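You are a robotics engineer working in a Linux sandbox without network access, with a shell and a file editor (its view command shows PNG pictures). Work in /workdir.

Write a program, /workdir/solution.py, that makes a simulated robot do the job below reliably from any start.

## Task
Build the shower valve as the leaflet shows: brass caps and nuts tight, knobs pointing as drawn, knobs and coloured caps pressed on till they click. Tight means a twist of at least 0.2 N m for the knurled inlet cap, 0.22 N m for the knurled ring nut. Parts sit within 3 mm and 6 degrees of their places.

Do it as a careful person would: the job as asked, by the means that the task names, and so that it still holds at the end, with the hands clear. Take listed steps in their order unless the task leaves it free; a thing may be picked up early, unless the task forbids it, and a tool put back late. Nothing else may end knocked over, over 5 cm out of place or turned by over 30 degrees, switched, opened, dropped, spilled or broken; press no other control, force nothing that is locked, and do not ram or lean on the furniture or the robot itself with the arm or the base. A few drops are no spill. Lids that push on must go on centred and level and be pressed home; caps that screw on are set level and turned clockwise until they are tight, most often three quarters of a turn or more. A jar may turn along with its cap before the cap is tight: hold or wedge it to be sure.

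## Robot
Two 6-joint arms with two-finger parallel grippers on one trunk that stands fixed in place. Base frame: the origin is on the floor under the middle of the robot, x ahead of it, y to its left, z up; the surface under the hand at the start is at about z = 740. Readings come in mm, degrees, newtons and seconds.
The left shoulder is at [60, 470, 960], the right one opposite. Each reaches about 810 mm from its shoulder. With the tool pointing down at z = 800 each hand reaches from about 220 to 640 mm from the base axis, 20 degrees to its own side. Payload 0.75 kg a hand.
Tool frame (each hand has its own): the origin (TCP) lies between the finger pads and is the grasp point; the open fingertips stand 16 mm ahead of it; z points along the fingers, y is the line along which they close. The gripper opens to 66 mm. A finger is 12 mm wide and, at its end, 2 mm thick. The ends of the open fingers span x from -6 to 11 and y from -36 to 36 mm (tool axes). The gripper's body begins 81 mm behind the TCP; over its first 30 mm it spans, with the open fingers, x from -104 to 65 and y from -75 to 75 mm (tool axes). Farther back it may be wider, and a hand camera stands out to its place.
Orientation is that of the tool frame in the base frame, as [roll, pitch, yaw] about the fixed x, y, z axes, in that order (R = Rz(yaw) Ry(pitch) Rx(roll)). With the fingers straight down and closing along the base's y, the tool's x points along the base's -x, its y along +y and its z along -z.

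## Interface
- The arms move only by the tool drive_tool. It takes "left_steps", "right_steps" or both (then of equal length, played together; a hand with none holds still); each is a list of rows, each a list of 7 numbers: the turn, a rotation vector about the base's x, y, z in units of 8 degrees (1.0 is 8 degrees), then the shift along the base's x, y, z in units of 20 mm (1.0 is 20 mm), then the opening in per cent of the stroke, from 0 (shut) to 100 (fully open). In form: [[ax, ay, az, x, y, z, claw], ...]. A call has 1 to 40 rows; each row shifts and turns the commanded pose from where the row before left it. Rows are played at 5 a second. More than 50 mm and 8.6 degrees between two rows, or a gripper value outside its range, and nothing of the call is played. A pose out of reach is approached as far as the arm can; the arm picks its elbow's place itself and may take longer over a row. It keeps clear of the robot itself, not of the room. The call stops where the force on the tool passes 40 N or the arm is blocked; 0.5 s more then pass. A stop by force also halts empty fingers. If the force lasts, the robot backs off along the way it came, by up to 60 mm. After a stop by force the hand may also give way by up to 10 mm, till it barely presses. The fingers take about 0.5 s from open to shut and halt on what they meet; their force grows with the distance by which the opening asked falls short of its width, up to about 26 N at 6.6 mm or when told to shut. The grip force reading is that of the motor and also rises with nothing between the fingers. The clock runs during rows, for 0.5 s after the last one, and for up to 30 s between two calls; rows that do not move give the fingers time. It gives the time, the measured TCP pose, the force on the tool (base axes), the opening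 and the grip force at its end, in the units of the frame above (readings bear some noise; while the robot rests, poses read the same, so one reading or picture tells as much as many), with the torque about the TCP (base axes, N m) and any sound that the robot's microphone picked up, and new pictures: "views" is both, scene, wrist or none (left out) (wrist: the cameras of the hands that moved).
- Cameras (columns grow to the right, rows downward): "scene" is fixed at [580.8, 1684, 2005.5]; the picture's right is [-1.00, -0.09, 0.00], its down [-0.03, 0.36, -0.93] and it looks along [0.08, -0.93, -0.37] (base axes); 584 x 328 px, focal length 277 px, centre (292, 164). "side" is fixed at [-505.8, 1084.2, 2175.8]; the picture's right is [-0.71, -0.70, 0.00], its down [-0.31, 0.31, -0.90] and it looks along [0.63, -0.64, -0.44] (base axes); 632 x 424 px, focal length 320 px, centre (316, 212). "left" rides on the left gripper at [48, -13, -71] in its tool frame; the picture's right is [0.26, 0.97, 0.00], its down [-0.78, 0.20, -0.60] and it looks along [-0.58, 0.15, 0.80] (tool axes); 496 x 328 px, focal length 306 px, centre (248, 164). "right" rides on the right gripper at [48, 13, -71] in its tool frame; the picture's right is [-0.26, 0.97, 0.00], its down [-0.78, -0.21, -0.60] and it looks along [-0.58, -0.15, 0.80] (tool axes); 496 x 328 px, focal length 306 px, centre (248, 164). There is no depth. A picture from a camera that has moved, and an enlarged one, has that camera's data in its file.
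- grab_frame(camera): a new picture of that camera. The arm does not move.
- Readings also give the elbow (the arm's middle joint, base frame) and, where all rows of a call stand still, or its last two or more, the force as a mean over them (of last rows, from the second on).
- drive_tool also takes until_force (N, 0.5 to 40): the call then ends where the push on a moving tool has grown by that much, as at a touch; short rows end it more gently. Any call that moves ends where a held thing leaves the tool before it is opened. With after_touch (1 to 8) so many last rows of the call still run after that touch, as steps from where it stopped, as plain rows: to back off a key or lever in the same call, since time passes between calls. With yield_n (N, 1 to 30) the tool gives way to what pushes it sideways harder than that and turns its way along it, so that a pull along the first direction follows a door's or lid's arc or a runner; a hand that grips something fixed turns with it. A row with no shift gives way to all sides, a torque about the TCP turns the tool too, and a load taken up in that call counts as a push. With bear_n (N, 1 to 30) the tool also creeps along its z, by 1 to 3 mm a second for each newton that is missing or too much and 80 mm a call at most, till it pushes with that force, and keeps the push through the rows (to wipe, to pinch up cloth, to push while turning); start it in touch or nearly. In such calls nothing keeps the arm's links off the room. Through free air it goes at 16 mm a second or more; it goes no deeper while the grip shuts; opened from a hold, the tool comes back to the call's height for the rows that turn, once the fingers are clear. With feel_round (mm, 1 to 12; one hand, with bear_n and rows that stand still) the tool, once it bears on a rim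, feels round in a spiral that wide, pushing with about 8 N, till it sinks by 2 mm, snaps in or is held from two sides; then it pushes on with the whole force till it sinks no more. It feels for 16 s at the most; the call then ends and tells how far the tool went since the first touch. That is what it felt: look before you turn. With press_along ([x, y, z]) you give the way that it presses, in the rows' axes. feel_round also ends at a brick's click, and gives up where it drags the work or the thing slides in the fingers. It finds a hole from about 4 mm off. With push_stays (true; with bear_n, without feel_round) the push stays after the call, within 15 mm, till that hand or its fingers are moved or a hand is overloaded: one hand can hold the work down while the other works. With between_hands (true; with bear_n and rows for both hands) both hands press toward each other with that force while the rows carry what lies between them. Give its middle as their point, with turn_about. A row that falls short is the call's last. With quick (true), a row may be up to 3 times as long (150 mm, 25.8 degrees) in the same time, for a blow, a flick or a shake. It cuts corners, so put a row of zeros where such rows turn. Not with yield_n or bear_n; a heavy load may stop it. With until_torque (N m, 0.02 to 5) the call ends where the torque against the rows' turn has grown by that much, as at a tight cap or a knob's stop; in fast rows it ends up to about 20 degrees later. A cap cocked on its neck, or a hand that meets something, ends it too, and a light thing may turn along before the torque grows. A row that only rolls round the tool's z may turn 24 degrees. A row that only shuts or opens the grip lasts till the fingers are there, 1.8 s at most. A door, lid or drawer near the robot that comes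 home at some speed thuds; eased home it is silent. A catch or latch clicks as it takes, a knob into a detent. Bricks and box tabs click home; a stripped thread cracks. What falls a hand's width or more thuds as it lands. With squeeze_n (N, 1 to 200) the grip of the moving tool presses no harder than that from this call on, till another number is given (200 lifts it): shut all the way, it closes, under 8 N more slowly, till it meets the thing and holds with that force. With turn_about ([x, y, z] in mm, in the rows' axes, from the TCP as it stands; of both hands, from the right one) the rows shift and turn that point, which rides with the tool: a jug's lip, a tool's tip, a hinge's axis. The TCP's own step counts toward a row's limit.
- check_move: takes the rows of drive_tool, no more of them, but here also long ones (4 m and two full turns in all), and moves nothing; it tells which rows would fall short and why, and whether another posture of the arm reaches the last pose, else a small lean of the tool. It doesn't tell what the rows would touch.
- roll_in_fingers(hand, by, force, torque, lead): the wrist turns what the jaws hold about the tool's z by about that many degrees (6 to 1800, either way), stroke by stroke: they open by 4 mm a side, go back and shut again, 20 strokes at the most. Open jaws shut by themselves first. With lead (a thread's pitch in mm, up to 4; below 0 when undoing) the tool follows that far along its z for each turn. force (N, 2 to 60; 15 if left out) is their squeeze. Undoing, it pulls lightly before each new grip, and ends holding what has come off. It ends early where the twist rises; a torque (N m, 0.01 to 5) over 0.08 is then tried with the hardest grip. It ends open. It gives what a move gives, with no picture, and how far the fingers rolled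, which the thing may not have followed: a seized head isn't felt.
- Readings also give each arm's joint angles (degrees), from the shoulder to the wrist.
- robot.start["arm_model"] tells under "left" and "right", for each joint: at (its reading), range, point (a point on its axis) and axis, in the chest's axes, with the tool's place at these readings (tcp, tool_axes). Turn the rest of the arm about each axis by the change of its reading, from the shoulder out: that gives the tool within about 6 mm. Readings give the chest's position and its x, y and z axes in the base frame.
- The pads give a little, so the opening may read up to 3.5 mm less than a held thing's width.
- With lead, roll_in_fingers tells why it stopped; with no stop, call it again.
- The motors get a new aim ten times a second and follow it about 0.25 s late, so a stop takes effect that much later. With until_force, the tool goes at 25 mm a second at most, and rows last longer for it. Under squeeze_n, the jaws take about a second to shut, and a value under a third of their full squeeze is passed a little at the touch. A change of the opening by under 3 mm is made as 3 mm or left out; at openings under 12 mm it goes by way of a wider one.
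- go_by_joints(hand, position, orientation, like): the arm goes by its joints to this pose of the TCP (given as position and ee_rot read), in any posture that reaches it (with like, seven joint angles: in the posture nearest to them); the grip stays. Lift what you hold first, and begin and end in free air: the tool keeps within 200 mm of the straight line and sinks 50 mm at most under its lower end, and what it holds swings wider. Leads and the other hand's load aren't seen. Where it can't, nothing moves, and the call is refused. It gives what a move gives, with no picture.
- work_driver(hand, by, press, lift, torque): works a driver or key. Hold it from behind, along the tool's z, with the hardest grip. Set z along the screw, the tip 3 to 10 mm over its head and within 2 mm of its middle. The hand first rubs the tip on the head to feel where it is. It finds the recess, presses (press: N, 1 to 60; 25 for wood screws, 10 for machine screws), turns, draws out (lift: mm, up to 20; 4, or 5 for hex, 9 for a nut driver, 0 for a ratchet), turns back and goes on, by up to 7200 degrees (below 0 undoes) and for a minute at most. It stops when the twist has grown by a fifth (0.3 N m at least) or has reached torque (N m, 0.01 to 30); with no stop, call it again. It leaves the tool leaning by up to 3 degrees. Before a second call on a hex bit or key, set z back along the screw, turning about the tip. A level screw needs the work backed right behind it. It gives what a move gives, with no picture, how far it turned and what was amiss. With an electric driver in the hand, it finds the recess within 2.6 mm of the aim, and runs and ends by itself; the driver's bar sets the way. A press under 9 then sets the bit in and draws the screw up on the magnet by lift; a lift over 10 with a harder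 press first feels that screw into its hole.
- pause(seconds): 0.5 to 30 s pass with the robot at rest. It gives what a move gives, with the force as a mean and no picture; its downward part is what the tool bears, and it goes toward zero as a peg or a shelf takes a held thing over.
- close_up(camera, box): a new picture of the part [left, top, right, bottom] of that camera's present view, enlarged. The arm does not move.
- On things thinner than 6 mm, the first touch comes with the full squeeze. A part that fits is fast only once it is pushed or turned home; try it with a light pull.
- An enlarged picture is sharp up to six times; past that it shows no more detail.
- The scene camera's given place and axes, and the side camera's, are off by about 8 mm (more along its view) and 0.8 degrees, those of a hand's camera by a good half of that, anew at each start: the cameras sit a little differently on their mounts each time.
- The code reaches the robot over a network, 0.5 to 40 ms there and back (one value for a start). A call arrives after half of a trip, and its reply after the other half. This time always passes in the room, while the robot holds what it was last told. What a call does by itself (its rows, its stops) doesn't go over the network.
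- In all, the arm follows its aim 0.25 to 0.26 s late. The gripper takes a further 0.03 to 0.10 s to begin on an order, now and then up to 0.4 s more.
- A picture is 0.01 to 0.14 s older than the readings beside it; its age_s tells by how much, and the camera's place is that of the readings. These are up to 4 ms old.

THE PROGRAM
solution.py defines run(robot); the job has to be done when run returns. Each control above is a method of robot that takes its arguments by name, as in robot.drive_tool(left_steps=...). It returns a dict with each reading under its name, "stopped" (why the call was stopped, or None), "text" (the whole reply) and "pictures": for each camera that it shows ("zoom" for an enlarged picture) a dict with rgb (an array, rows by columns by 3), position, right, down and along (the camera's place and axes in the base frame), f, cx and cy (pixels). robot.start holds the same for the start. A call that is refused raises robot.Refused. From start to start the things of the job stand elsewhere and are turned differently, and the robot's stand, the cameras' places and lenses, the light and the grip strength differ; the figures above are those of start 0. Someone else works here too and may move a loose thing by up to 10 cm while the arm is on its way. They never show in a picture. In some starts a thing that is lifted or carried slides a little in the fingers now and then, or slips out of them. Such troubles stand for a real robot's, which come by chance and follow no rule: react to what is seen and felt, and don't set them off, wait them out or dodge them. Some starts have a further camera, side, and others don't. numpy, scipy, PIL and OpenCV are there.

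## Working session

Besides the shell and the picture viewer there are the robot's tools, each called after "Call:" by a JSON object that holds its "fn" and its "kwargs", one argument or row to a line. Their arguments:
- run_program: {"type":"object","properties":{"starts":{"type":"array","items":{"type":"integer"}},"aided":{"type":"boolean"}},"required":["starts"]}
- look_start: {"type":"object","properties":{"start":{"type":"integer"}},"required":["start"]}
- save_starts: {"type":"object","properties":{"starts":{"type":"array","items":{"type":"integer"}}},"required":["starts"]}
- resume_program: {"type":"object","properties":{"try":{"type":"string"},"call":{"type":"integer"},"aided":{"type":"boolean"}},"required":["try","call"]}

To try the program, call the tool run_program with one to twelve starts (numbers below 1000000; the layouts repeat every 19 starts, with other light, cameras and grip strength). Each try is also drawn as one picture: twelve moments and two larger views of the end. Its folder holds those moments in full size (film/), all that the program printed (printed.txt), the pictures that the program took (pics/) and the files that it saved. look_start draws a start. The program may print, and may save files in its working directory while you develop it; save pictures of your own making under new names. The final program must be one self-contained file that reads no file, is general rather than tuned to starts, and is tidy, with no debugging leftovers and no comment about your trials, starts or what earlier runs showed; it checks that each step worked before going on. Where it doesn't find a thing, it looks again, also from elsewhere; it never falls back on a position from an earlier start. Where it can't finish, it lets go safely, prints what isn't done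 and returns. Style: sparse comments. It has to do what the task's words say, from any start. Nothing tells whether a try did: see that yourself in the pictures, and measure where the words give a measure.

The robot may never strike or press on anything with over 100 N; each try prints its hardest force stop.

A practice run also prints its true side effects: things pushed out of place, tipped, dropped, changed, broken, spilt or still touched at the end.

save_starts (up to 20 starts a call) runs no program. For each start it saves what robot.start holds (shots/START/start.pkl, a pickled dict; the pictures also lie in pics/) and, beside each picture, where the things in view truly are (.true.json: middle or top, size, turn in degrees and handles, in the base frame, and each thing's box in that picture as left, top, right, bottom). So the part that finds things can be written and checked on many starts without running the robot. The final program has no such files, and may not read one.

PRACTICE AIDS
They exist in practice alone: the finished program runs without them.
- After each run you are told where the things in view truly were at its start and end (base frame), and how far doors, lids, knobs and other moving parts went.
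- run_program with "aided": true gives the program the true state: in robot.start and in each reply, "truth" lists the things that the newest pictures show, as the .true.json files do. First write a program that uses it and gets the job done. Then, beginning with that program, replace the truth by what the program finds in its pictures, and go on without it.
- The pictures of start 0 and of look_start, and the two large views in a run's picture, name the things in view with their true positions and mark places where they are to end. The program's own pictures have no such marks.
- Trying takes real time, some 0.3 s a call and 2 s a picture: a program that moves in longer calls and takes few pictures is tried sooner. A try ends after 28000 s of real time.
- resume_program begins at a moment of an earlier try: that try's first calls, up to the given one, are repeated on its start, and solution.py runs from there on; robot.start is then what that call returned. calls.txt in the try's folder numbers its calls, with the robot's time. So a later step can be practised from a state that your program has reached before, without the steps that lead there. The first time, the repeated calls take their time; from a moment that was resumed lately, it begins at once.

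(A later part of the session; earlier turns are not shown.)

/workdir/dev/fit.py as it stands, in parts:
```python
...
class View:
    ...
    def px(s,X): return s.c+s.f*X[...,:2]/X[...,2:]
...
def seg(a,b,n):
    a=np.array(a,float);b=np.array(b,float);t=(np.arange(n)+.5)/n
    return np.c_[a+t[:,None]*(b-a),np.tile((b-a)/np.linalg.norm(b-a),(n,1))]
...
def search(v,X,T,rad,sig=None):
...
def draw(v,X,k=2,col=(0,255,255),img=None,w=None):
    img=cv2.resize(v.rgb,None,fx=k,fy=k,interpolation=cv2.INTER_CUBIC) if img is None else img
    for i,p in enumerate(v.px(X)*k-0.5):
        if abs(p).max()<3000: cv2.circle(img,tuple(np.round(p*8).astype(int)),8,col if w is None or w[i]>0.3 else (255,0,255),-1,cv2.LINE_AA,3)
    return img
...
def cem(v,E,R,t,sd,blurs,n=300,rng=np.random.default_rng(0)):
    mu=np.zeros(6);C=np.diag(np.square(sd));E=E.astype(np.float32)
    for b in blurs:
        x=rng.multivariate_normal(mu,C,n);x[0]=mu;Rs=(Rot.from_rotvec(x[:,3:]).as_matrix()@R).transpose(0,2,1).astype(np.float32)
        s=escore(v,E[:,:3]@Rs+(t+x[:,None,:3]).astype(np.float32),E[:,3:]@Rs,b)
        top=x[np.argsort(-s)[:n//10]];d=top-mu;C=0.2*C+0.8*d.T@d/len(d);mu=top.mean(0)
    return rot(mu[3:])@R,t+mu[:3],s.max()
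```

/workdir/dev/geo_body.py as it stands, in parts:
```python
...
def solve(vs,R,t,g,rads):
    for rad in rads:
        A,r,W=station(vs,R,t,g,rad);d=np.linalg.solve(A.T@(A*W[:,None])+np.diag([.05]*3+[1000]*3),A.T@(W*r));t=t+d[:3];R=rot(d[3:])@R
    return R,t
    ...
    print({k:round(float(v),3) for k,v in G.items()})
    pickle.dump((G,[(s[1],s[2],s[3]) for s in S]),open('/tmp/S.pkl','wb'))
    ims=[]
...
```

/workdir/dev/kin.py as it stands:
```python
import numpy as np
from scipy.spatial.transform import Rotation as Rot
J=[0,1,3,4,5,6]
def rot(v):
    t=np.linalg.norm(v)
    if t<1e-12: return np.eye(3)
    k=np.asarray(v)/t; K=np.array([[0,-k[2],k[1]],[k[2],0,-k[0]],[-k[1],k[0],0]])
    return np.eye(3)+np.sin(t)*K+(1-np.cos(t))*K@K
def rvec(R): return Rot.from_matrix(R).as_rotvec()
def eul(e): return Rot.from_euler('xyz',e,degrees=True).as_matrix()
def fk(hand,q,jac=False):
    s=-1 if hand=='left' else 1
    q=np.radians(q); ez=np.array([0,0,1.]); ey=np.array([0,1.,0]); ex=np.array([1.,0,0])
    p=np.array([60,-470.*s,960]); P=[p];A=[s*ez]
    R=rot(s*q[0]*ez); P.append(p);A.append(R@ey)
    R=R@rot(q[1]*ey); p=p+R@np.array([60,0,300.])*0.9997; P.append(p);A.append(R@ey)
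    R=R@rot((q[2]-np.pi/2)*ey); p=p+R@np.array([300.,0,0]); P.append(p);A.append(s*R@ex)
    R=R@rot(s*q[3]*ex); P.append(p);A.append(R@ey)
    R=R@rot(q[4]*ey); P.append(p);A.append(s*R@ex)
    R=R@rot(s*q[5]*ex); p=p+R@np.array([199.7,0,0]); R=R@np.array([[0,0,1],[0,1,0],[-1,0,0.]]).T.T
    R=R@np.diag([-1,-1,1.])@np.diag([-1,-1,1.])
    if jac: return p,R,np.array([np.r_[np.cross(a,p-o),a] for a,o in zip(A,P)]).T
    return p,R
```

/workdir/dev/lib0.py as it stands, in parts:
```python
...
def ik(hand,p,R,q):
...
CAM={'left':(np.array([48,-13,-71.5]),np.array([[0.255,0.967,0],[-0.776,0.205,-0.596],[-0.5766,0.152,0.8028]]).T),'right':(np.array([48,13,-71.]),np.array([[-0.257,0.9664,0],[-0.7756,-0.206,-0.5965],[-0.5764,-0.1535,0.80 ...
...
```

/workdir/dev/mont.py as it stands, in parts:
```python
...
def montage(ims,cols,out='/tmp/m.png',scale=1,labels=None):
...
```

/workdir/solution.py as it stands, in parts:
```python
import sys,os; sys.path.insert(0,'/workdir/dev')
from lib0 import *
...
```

View /tmp/m.png

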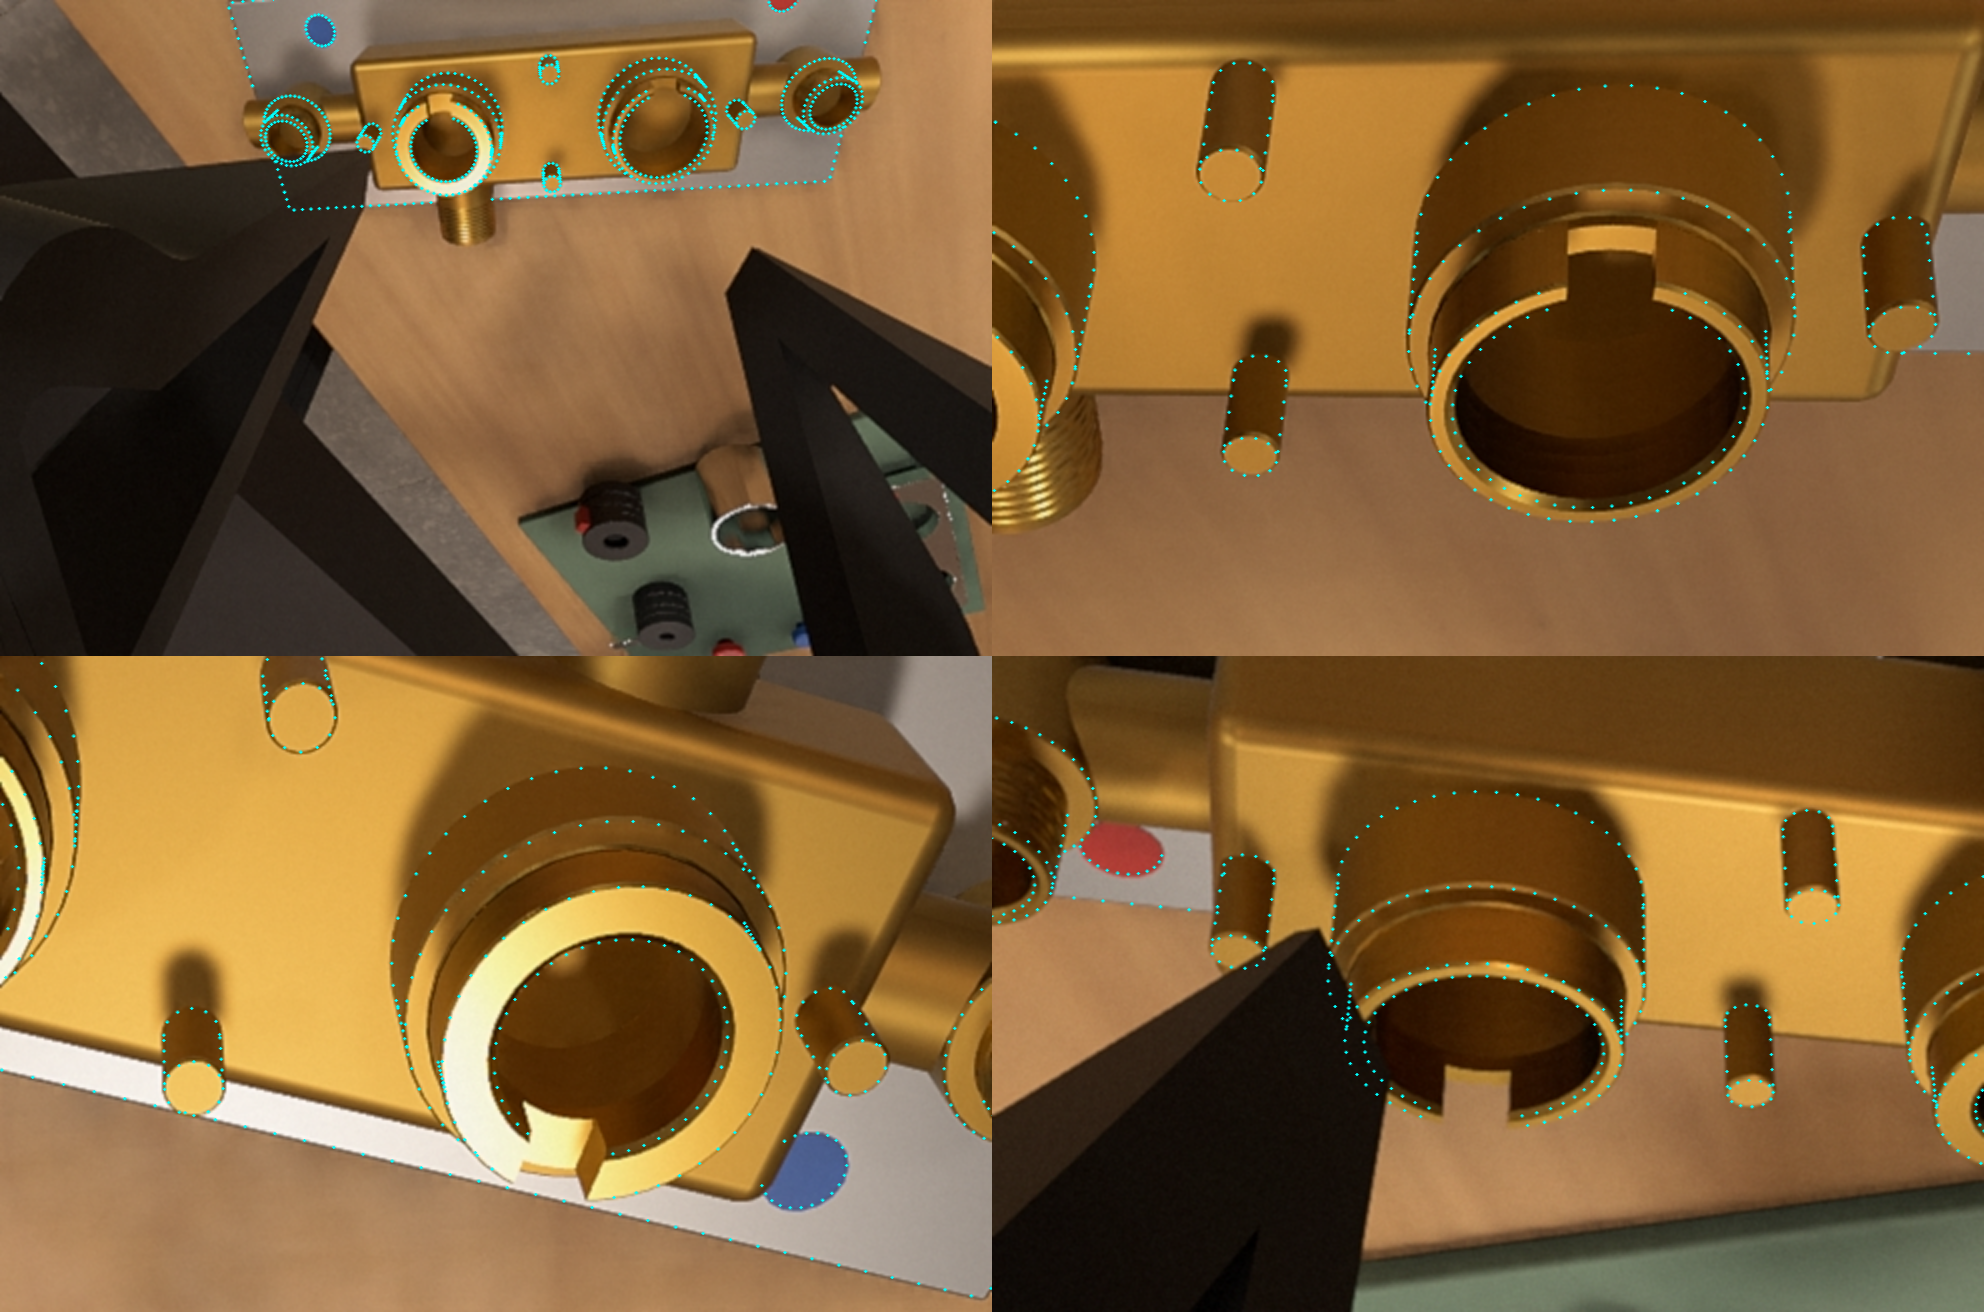

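```bash
cd /workdir/dev && export OPENBLAS_NUM_THREADS=1 && cat > /tmp/b.py <<'EOF'
import sys;sys.path.insert(0,'/workdir/dev')
from geo_body import *
from scipy.optimize import least_squares
G0,S=pickle.load(open('/tmp/S.pkl','rb'))
Rb=rot([0,0,np.radians(158)]);pb=np.array([365,123,740])-Rb@[0,5,0]
D=[]
for R,t,l in S:
    v=View(l['pic']);Rc=Rb@R.T;pc=pb-Rc@(t/1.004)
    D.append((l,v,Rc,pc))
for h in ('left','right'):
  d=[x for x in D if x[0]['h']==h]
  for x in d:
    l,v,Rc,pc=x;E=Rc@v.R.T;tcp=pc+E@(l['p']-v.p)
    print(l['q'],'tcp err',tcp-l['p'],'rot',np.degrees(rvec(E)))
  if h=='right':break
  def res(x,sag):
    r=[]
    for l,v,Rc,pc in d:
        p0,R0,Jm=fk(h,l['q'],True);dq=x[:6]+sag*x[12:18]*-Jm[2]/400
        p1,R1=fk(h,l['q']+dq);E=R1@R0.T;p=p1+E@(v.p-p0)+R1@x[6:9];R=rot(R1@np.radians(x[9:12]))@E@v.R
        B=rot([0,0,np.radians(x[20])]);pc=pb+B@(pc-pb)+[x[18],x[19],0];Rc=B@Rc
        P=pb+[0,0,40];r.append(np.r_[(R@Rc.T@(P-pc)+p-P)/0.3,np.degrees(rvec(R@Rc.T))/0.15])
    return np.r_[np.ravel(r),x[:6]/4,x[6:9]/5,x[9:12]/.5,x[12:18]/3,x[18:21]/.3]
  for sag in (0,1):
    s=least_squares(res,np.zeros(21),args=(sag,),loss='soft_l1');r=s.fun[:6*len(d)].reshape(-1,6)*np.repeat([.3,.15],3)
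    print(s.x,'\n rms',r.std(0))
  print(r)
EOF
python3 /tmp/b.py
```

```text
[ 45.4  21.3  85.4   0.8  74.4 -84.4] tcp err [-6.94  7.42  6.29] rot [ 0.85  0.68 -1.62]
[  27.2   26.1   86.5   25.6   75.8 -111.3] tcp err [-6.02  8.24  5.15] rot [ 0.71  0.49 -2.15]
[ 46.2  21.2  88.3   0.9  72.8 -54.1] tcp err [-8.62  1.95  6.19] rot [ 0.46  0.83 -1.66]
[ 54.8  32.8  71.5  -9.6  86.6 -44.1] tcp err [-8.82  0.33  6.46] rot [ 0.63  1.   -1.32]
[ 30.1  11.  105.6  22.6  60.4 -80.7] tcp err [-8.89  4.16  5.38] rot [ 0.45  0.55 -2.2 ]
[ 47.6  16.   89.9   0.6  74.2 -22.7] tcp err [-8.37 -3.05  4.75] rot [ 0.12  0.46 -1.6 ]
[ 48.1  24.2  89.9   0.6  65.7 -22.2] tcp err [-8.58 -3.37  5.12] rot [ 0.16  0.33 -1.68]
[49.6 20.5 89.9  0.1 71.4  9.5] tcp err [-5.1  -7.65  4.35] rot [-0.12  0.03 -1.54]
[ 54.4  -0.7 126.9 -11.5  31.4  23. ] tcp err [-6.56 -6.74  4.79] rot [ 0.49 -0.1  -1.95]
[51.6 20.8 86.4 -0.8 73.1 51.2] tcp err [ 0.81 -9.48  5.13] rot [ 0.   -0.59 -1.79]
[43.6 33.7 66.3  9.4 91.  42.6] tcp err [ 2.91 -9.84  5.63] rot [-0.13 -0.13 -1.42]
[51.8 25.5 81.6 -0.8 75.  81.9] tcp err [ 6.57 -8.41  5.83] rot [ 0.18 -0.62 -1.66]
[ 62.   31.2  73.2 -14.7  82.4 114.6] tcp err [ 8.   -7.06  6.93] rot [ 0.45 -0.7  -1.63]
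[ 51.1  28.8  76.4  -1.   77.7 120.8] tcp err [10.55 -3.08  5.68] rot [ 0.76 -0.94 -1.74]
[ 49.8  28.7  84.8  -1.   68.4 119.9] tcp err [10.34 -2.99  6.03] rot [ 0.68 -0.89 -1.82]
[ 49.6  28.7  78.6  -0.7  75.  149.4] tcp err [10.76  2.43  5.51] rot [ 1.13 -0.73 -1.67]
[ 48.8  28.8  73.7  -0.5  79.4 168.4] tcp err [9.3  6.09 6.26] rot [ 1.21 -0.68 -1.66]
[ 46.1  13.9 100.1   3.6  54.5 164.3] tcp err [8.82 6.59 5.05] rot [ 1.55 -0.72 -1.6 ]
[ 57.1  43.9  50.9  -8.9  98.9 116.7] tcp err [ 9.86 -5.82  4.97] rot [ 0.47 -0.66 -1.62]
[43.2 15.6 97.5 11.4 59.5 98.2] tcp err [ 9.19 -3.3   5.97] rot [ 0.68 -1.1  -1.66]
[ 53.9  33.8  66.1  -8.1  92.7 -35.5] tcp err [-8.45 -1.04  6.64] rot [ 0.24  0.91 -1.21]
[ 37.5  11.6 105.8  15.   56.5 -60.1] tcp err [-9.56  1.44  5.09] rot [ 0.34  0.48 -1.98]
[ 46.7  23.8  88.2   0.9  70.3 -53.5] tcp err [-8.53  1.69  6.38] rot [ 0.52  0.75 -1.67]
[ 47.   21.5  89.3   0.9  69.7 -53.2] tcp err [-8.87  2.3   6.12] rot [ 0.43  0.74 -1.65]
[ 46.7  21.4  89.3   0.9  69.8 -53.5] tcp err [-9.04  2.3   6.03] rot [ 0.46  0.74 -1.64]
[ 47.2  23.7  88.4   0.9  70.1 -53.2] tcp err [-8.8   2.01  6.36] rot [ 0.52  0.74 -1.7 ]
[ 47.1  21.9  88.4   0.9  70.2 -53.3] tcp err [-9.08  2.19  6.13] rot [ 0.47  0.72 -1.66]
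[ 47.   23.1  89.3   0.9  69.7 -53.4] tcp err [-8.88  2.01  6.13] rot [ 0.54  0.75 -1.68]
[ 46.9  23.   88.9   0.8  70.1 -53.5] tcp err [-8.87  1.91  6.2 ] rot [ 0.47  0.77 -1.68]
[ 46.9  23.   88.7   1.   70.3 -54. ] tcp err [-8.47  2.18  6.4 ] rot [ 0.48  0.77 -1.72]
[ 0.13  0.18 -0.22 -0.62  0.5  -1.19 -0.16 -9.02 -6.1   0.77 -0.31  0.05 -0.   -0.   -0.    0.    0.   -0.   -0.62  0.67  0.1 ] 
 rms [0.17 0.2  0.46 0.1  0.09 0.05]
[ 0.12  0.84 -0.83 -0.6   0.65 -1.23 -0.14 -9.09 -5.55  0.76 -0.32  0.05 -0.   -0.5   0.51  0.37 -0.11  0.   -0.16  0.15  0.08] 
 rms [0.19 0.18 0.36 0.09 0.09 0.05]
[[-0.08 -0.32 -0.24  0.11  0.03 -0.03]
 [ 0.22  0.19  0.11 -0.24 -0.06 -0.05]
 [ 0.06  0.11  0.03  0.05 -0.09  0.01]
 [-0.04 -0.08  0.01 -0.1  -0.14  0.05]
 [-0.03 -0.45 -0.11 -0.11 -0.03  0.04]
 [-0.17  0.25  0.95  0.08  0.05 -0.04]
 [-0.18  0.08  0.64 -0.02  0.16 -0.05]
 [-0.38  0.17  1.23  0.04  0.13 -0.12]
 [-0.19  0.2  -0.1  -0.05 -0.13  0.03]
 [-0.18 -0.15  0.4  -0.03  0.14  0.13]
 [ 0.18  0.01 -0.29 -0.21 -0.28 -0.05]
 [ 0.05  0.17 -0.28  0.01 -0.15 -0.  ]
 [ 0.14  0.23 -0.28  0.16 -0.11  0.02]
 [-0.12 -0.02  0.04 -0.05  0.01  0.08]
 [ 0.25 -0.03 -0.28  0.02 -0.03  0.09]
 [ 0.27 -0.18  0.48 -0.02 -0.07 -0.01]
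 [ 0.04 -0.07  0.01  0.12  0.05  0.04]
 [-0.02 -0.06  0.12 -0.04 -0.04  0.02]
 [-0.34  0.36  0.4   0.04 -0.05  0.02]
 [ 0.29  0.06 -0.07 -0.09  0.02  0.03]
 [-0.45  0.02 -0.15  0.1  -0.09 -0.02]
 [ 0.04  0.13  0.25 -0.01  0.04 -0.06]
 [-0.24  0.1  -0.13 -0.03 -0.01 -0.01]
 [-0.   -0.05 -0.2   0.1  -0.04 -0.04]
 [ 0.13 -0.15 -0.11  0.06 -0.03 -0.05]
 [ 0.05 -0.19 -0.13 -0.03 -0.01  0.01]
 [ 0.16 -0.   -0.19  0.06 -0.02 -0.02]
 [ 0.12 -0.23  0.08 -0.04 -0.02 -0.  ]
 [ 0.15  0.07 -0.02  0.03 -0.04 -0.  ]
 [-0.21 -0.11 -0.21  0.03 -0.05  0.03]]
[65.8 27.4 84.7 -1.1 48.1  6.4] tcp err [-4.7  -3.31  6.62] rot [-0.69 -3.28  5.07]
[ 53.8  31.1  78.5  16.   56.2 -43.7] tcp err [ 2.35 -3.49  5.63] rot [-0.37 -3.37  5.03]
[ 53.4  49.5  39.8  10.   87.  -56.8] tcp err [ 4.48 -0.74  6.39] rot [ 0.23 -2.6   4.63]
[ 75.7  29.3  79.2 -13.   56.4  41.1] tcp err [-7.25 -0.82  7.83] rot [-0.92 -2.56  5.19]
```

```bash
cd /workdir/dev && export OPENBLAS_NUM_THREADS=1
cat > geo_finger.py <<'EOF'
from fit import *
from lib0 import CAM
import pickle
from mont import montage
from scipy.optimize import least_squares
np.set_printoptions(precision=2,suppress=True,linewidth=200)
for h in CAM:
    u,_,vt=np.linalg.svd(CAM[h][1]);CAM[h]=(CAM[h][0],u@vt)
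def lines(g,w):
    out=[]
    for s in(-1,1):
        m=np.array([1,s,1]);o=np.array([0,s*w/2,0])
        out+=[(np.array([g[0],0,16])*m+o,np.array([g[1],g[2],-24])*m+o,.08,1),(np.array([g[0],0,16])*m+o,np.array([g[3],0,16])*m+o,.15,.75),(np.array([g[3],g[4],16])*m+o,np.array([g[5],g[6],-24])*m+o,.08,1)]
    return out
def pts(g,w): return np.vstack([seg(a+(b-a)*t0,a+(b-a)*t1,n) for (a,b,t0,t1),n in zip(lines(g,w),[24,8,24]*2)])
def pose(h,x):
    R=rot(np.radians(x[3:]))@CAM[h][1];return R.T,-R.T@(CAM[h][0]+x[:3])
g=np.array([-3.5,-16,0,8.5,2,17,12.]);D=[]
L=[l for l in pickle.load(open('../runs/008_start13/log.pkl','rb')) if 'pic' in l]
print([l['w'] for l in L[90:100:2]])
for s in range(19):
    st=pickle.load(open(f'../shots/{s}/start.pkl','rb'))
    for h in CAM:
        v=View(st['pictures'][h]);vs=[(v,65.9)]
        if s==13: vs+=[(View(L[i]['pic']),L[i]['w']) for i in([90,92,98,99] if h=='left' else [112,114,120,121])]
        for u,_ in vs: u.lab=np.dstack([np.clip(u.lab[...,0],20,45)]*3)
        best=None
        for k in range(3):
            R,t=pose(h,np.zeros(6));E=pts(g,65.9);R,t,sc=cem(v,E,R,t,[4,4,4,.008,.008,.008],[8,8,6,6,4,4,3,3,2,2],150)
            if best is None or sc>best[2]:best=R,t,sc
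        R,t,_=best;D.append([s,h,vs,np.r_[-R.T@t-CAM[h][0],np.degrees(rvec(R.T@CAM[h][1].T))]])
for rad in (10,8,6,4,3,2,2):
    C=[]
    for s,h,vs,x in D:
        R,t=pose(h,x);c=[]
        for v,w in vs:
            E=pts(g,w);c.append(search(v,E[:,:3]@R.T+t,E[:,3:]@R.T,rad*v.f/306))
        C.append(c)
    def res1(k,g,x):
        s,h,vs,_=D[k];R,t=pose(h,x);r=[]
        for (v,w),(u,n,wt) in zip(vs,C[k]): r.append(((v.px(pts(g,w)[:,:3]@R.T+t)-u)*n).sum(1)*wt/(rad/4*v.f/306))
        r=np.concatenate(r);return np.r_[np.sign(r)*np.sqrt(np.log1p(r*r)),x[:3]/3,x[3:]/.35]
    for it in range(3):
        H=np.eye(7)*1e-2;b=np.zeros(7);keep=[]
        for k,d in enumerate(D):
            r=res1(k,g,d[3]);A=np.array([(res1(k,g+e[6:],d[3]+e[:6])-r)*1e3 for e in np.eye(13)*1e-3]).T;M=A.T@A;y=-A.T@r;Mi=np.linalg.inv(M[:6,:6]);H+=M[6:,6:]-M[6:,:6]@Mi@M[:6,6:];b+=y[6:]-M[6:,:6]@Mi@y[:6];keep.append((Mi,M[:6,6:],y[:6]))
        dg=np.linalg.solve(H,b);g=g+dg
        for d,(Mi,M,y) in zip(D,keep): d[3]=d[3]+Mi@(y-M@dg)
print(g)
X=np.array([d[3] for d in D]);print(X[::2].mean(0),X[1::2].mean(0),X.std(0),X[26],X[27],X[0],X[1])
ims=[]
for k,j in((26,0),(26,2),(26,4),(27,4),(0,0),(3,0)):
    s,h,vs,x=D[k];R,t=pose(h,x);v,w=vs[j];v.rgb=np.uint8(255*(v.rgb/255)**.6);ims.append(draw(v,pts(g,w)[:,:3]@R.T+t,k=1.3))
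montage(ims,3)
EOF
time python3 geo_finger.py
```

```text
[50.0, 33.0, 16.0, 0.0, 66.0]
[  2.68 -12.09   4.12  12.29   2.41  20.45  19.47]
[ 3.69 -0.36 -0.05 -0.04  0.06 -0.18] [ 3.32 -0.77 -1.54  0.18  0.05 -0.01] [4.09 3.05 4.93 0.34 0.24 0.3 ] [ 3.93 -9.07 -6.05  0.56 -0.26  0.05] [10.22 -3.6  -7.69  0.25  0.38  0.04] [ 7.34  0.4   1.01 -0.11  0.01  0.03] [ 1.93 -6.51 -2.7   0.26 -0.28 -0.75]
real	0m15.789s
user	0m13.658s
sys	0m1.777s
```

View /tmp/m.png

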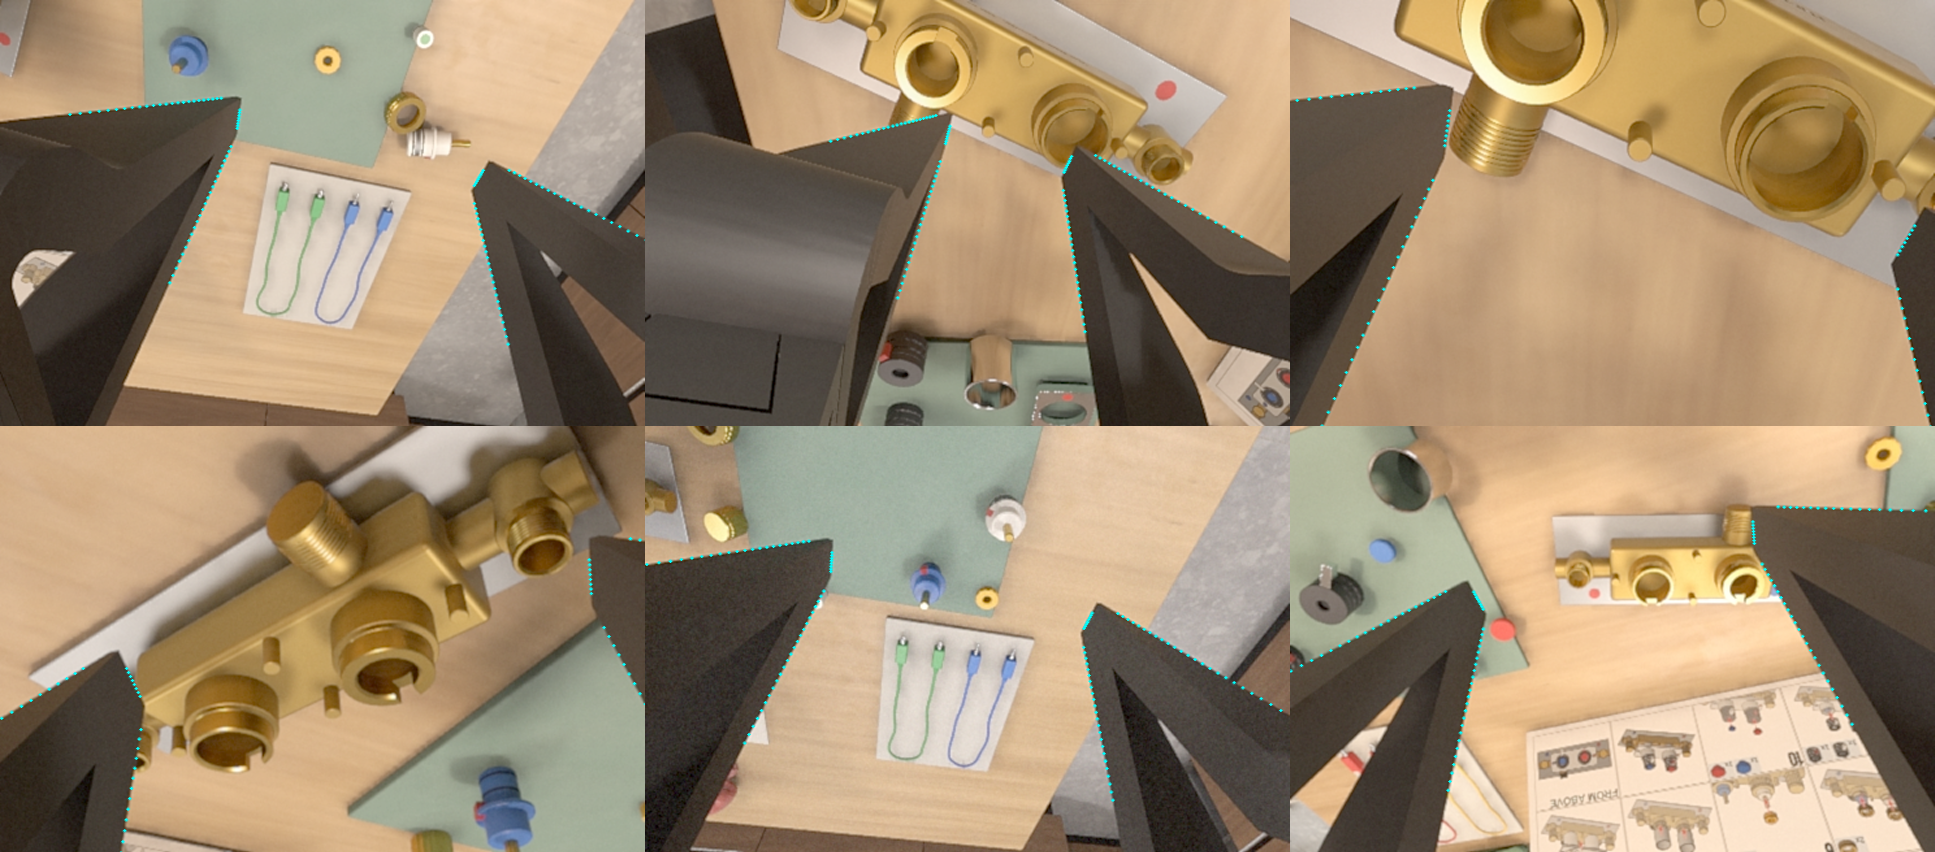

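```bash
cd /workdir/dev
python3 - <<'EOF'
from lib0 import *
for run in('006_start0','008_start13'):
  L=[l for l in pickle.load(open(f'../runs/{run}/log.pkl','rb')) if 'qc' in l]
  for h in('left','right'):
    V=[l for l in L if l['h']==h];print(run,h)
    rows=[]
    for a,b in zip(V,V[1:]):
        rv=rvec(b['cR']@a['cR'].T);q=ik(h,b['cp']-0.15*(b['cp']-a['cp']),rot(-0.15*rv)@b['cR'],b['qc'])
        rows.append((b['qc']-q,b['qc']-b['q'],b['p']))
    d=np.array([r[0] for r in rows]);lag=np.array([r[1] for r in rows]);reach=np.array([np.hypot(r[2][0]-60,abs(r[2][1])-470) for r in rows])
    for j in range(6):
        p=lag[d[:,j]>0.4,j];m=lag[d[:,j]<-0.4,j]
        print(' ',j,'plus',p.round(1)[:9],'minus',m.round(1)[:9], (reach[d[:,j]>0.4].astype(int)[:9],reach[d[:,j]<-0.4].astype(int)[:9]) if j==1 else '')
EOF
```

```text
006_start0 left
  0 plus [-0.3 -0.2  0.2  0.3  0.1  0.4  0.3  0.   0.2] minus [-0.   0.4 -0.   0.  -0. ] 
  1 plus [ 1.5  0.7  0.1 -0.4  0.5  0.9  0.9  0.7  0.2] minus [-1.1 -1.2 -1.8 -1.4 -1. ] (array([392, 438, 441, 496, 422, 421, 462, 513, 538]), array([360, 421, 512, 425, 269]))
  2 plus [-0.3  0.1  0.8 -0.4 -0.  -0.5 -0.9 -0.2  0.6] minus [-0.9  0.1  0.4 -0.5 -1.2 -1.4 -1.4 -0.8] 
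  3 plus [0.4 0.3] minus [-0.1  0.1 -0.   0.5  0.2] 
  4 plus [ 0.  -0.7 -1.4  0.2  1.   0.9  1.   0.5  0.5] minus [-0.   0.2 -0.   0.3  0.5 -0.6] 
  5 plus [-0.3 -0.6 -0.1 -0.1  0.2  0.3  0.2  0.1 -0.1] minus [ 0.2  0.7  0.8 -0.4  0.2 -0.2] 
006_start0 right
  0 plus [-0.1 -0.3  0.7  1.   0.6  0.9  0.5  0.4  0.6] minus [0.5 0.9 0.3 0.6 0.4 0.5] 
  1 plus [1.5 1.5 1.6 1.1 0.3 0.9 1.4 0.9 1.1] minus [-1.5 -0.7 -1.6 -1.1  0. ] (array([363, 392, 439, 440, 496, 422, 421, 463, 512]), array([362, 422, 511, 425, 268]))
  2 plus [ 0.8  1.8  2.6  0.3  0.4  0.3 -0.7  0.3  0.9] minus [-0.3 -1.2 -0.4  0.4 -0.2 -0.6 -0.6 -1.1 -1.8] 
  3 plus [-0.8 -0.8] minus [-1.9 -0.9 -1.3 -1.1 -1.1] 
  4 plus [-0.7  0.3 -0.2 -1.3 -0.4  0.2 -0.2  0.2  0.9] minus [-1.1 -0.5 -1.1 -1.4  0.5 -1.3] 
  5 plus [ 0.1 -0.2 -0.6  0.5  2.2  1.1  0.8  0.1  1.1] minus [0.8 1.7 1.3 0.3 0.4 0.6 0.3] 
008_start13 left
  0 plus [ 0.6  0.4  0.6  0.4 -0.2 -0.3  0.   0.4  0.5] minus [ 0.1  0.5 -0.2 -0.3 -0.3 -0.2 -0.3  0.3  0.3] 
  1 plus [-0.1  0.6  0.6  0.5  0.4  0.6 -0.  -0.3  0.3] minus [-1.9 -1.5 -1.2 -2.  -2.4 -2.4 -2.  -1.9 -2.1] (array([448, 467, 428, 452, 447, 474, 477, 503, 464]), array([405, 436, 375, 462, 476, 443, 442, 410, 445]))
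  2 plus [0.7 0.3 0.3 0.8 0.5 1.2 0.8 0.7 0.4] minus [ 0.1 -0.3 -1.  -1.1 -0.8 -1.4 -0.5  0.6  1.1] 
  3 plus [-0.3 -0.7  0.8  0.8  1.   1.   1.5 -0.6] minus [-0.9 -0.9 -0.6 -0.6  0.8  0.7  0.7 -0.6 -1.2] 
  4 plus [-0.9 -0.4  0.3  0.4  0.7  0.2  0.7 -0.4 -1.6] minus [-1.2  0.  -0.4 -0.4 -1.3 -1.  -1.8 -1.1  0. ] 
  5 plus [ 0.9  0.9  0.9  0.4  0.9  0.2 -0.3 -0.2 -0. ] minus [ 0.3  0.9 -0.  -0.7  0.1 -1.2  0.3  0.6  0.5] 
008_start13 right
  0 plus [0.6 0.4] minus [0.7] 
  1 plus [ 1.3  0.4 -1.1] minus [] (array([503, 541, 554]), array([], dtype=int64))
  2 plus [-0.5] minus [-1.1  0.3  2.7] 
  3 plus [-1.9 -1.8] minus [-1.7 -0.9] 
  4 plus [-0.3 -2.2 -3.5  0.7] minus [] 
  5 plus [0.9] minus [1.6 1.4 0.1] 
```

```bash
cd /workdir; ls -la . dev runs
```

```text
.:
total 36
drwxr-xr-x  7 agent agent 4096 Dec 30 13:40 .
drwxr-xr-x 22 root  root  4096 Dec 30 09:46 ..
drwxr-xr-x  3 agent agent 4096 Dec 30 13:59 dev
drwxr-xr-x  2 agent agent 4096 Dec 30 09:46 pics
drwxr-xr-x  9 agent agent 4096 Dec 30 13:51 runs
drwxr-xr-x 21 agent agent 4096 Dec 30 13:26 shots
-rw-r--r--  1 agent agent 1761 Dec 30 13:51 solution.py
drwxr-xr-x  3 agent agent 4096 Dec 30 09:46 start0

dev:
total 52
drwxr-xr-x 3 agent agent 4096 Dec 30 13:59 .
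drwxr-xr-x 7 agent agent 4096 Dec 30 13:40 ..
drwxr-xr-x 2 agent agent 4096 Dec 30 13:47 __pycache__
-rw-r--r-- 1 agent agent 4488 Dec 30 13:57 fit.py
-rw-r--r-- 1 agent agent 5594 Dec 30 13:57 geo_body.py
-rw-r--r-- 1 agent agent 2819 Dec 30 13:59 geo_finger.py
-rw-r--r-- 1 agent agent 1173 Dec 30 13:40 kin.py
-rw-r--r-- 1 agent agent 3137 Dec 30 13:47 lib0.py
-rw-r--r-- 1 agent agent 1219 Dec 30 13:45 mont.py
-rw-r--r-- 1 agent agent 1607 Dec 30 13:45 sfm0.py
-rw-r--r-- 1 agent agent 3119 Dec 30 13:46 sfm1.py

runs:
total 36
drwxr-xr-x 9 agent agent 4096 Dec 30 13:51 .
drwxr-xr-x 7 agent agent 4096 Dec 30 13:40 ..
drwxr-xr-x 4 agent agent 4096 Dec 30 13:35 002_start0
drwxr-xr-x 4 agent agent 4096 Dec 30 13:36 003_start0
drwxr-xr-x 4 agent agent 4096 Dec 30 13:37 004_start0
drwxr-xr-x 4 agent agent 4096 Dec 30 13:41 005_start0
drwxr-xr-x 4 agent agent 4096 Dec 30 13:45 006_start0
drwxr-xr-x 4 agent agent 4096 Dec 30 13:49 007_start0
drwxr-xr-x 4 agent agent 4096 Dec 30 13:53 008_start13
```

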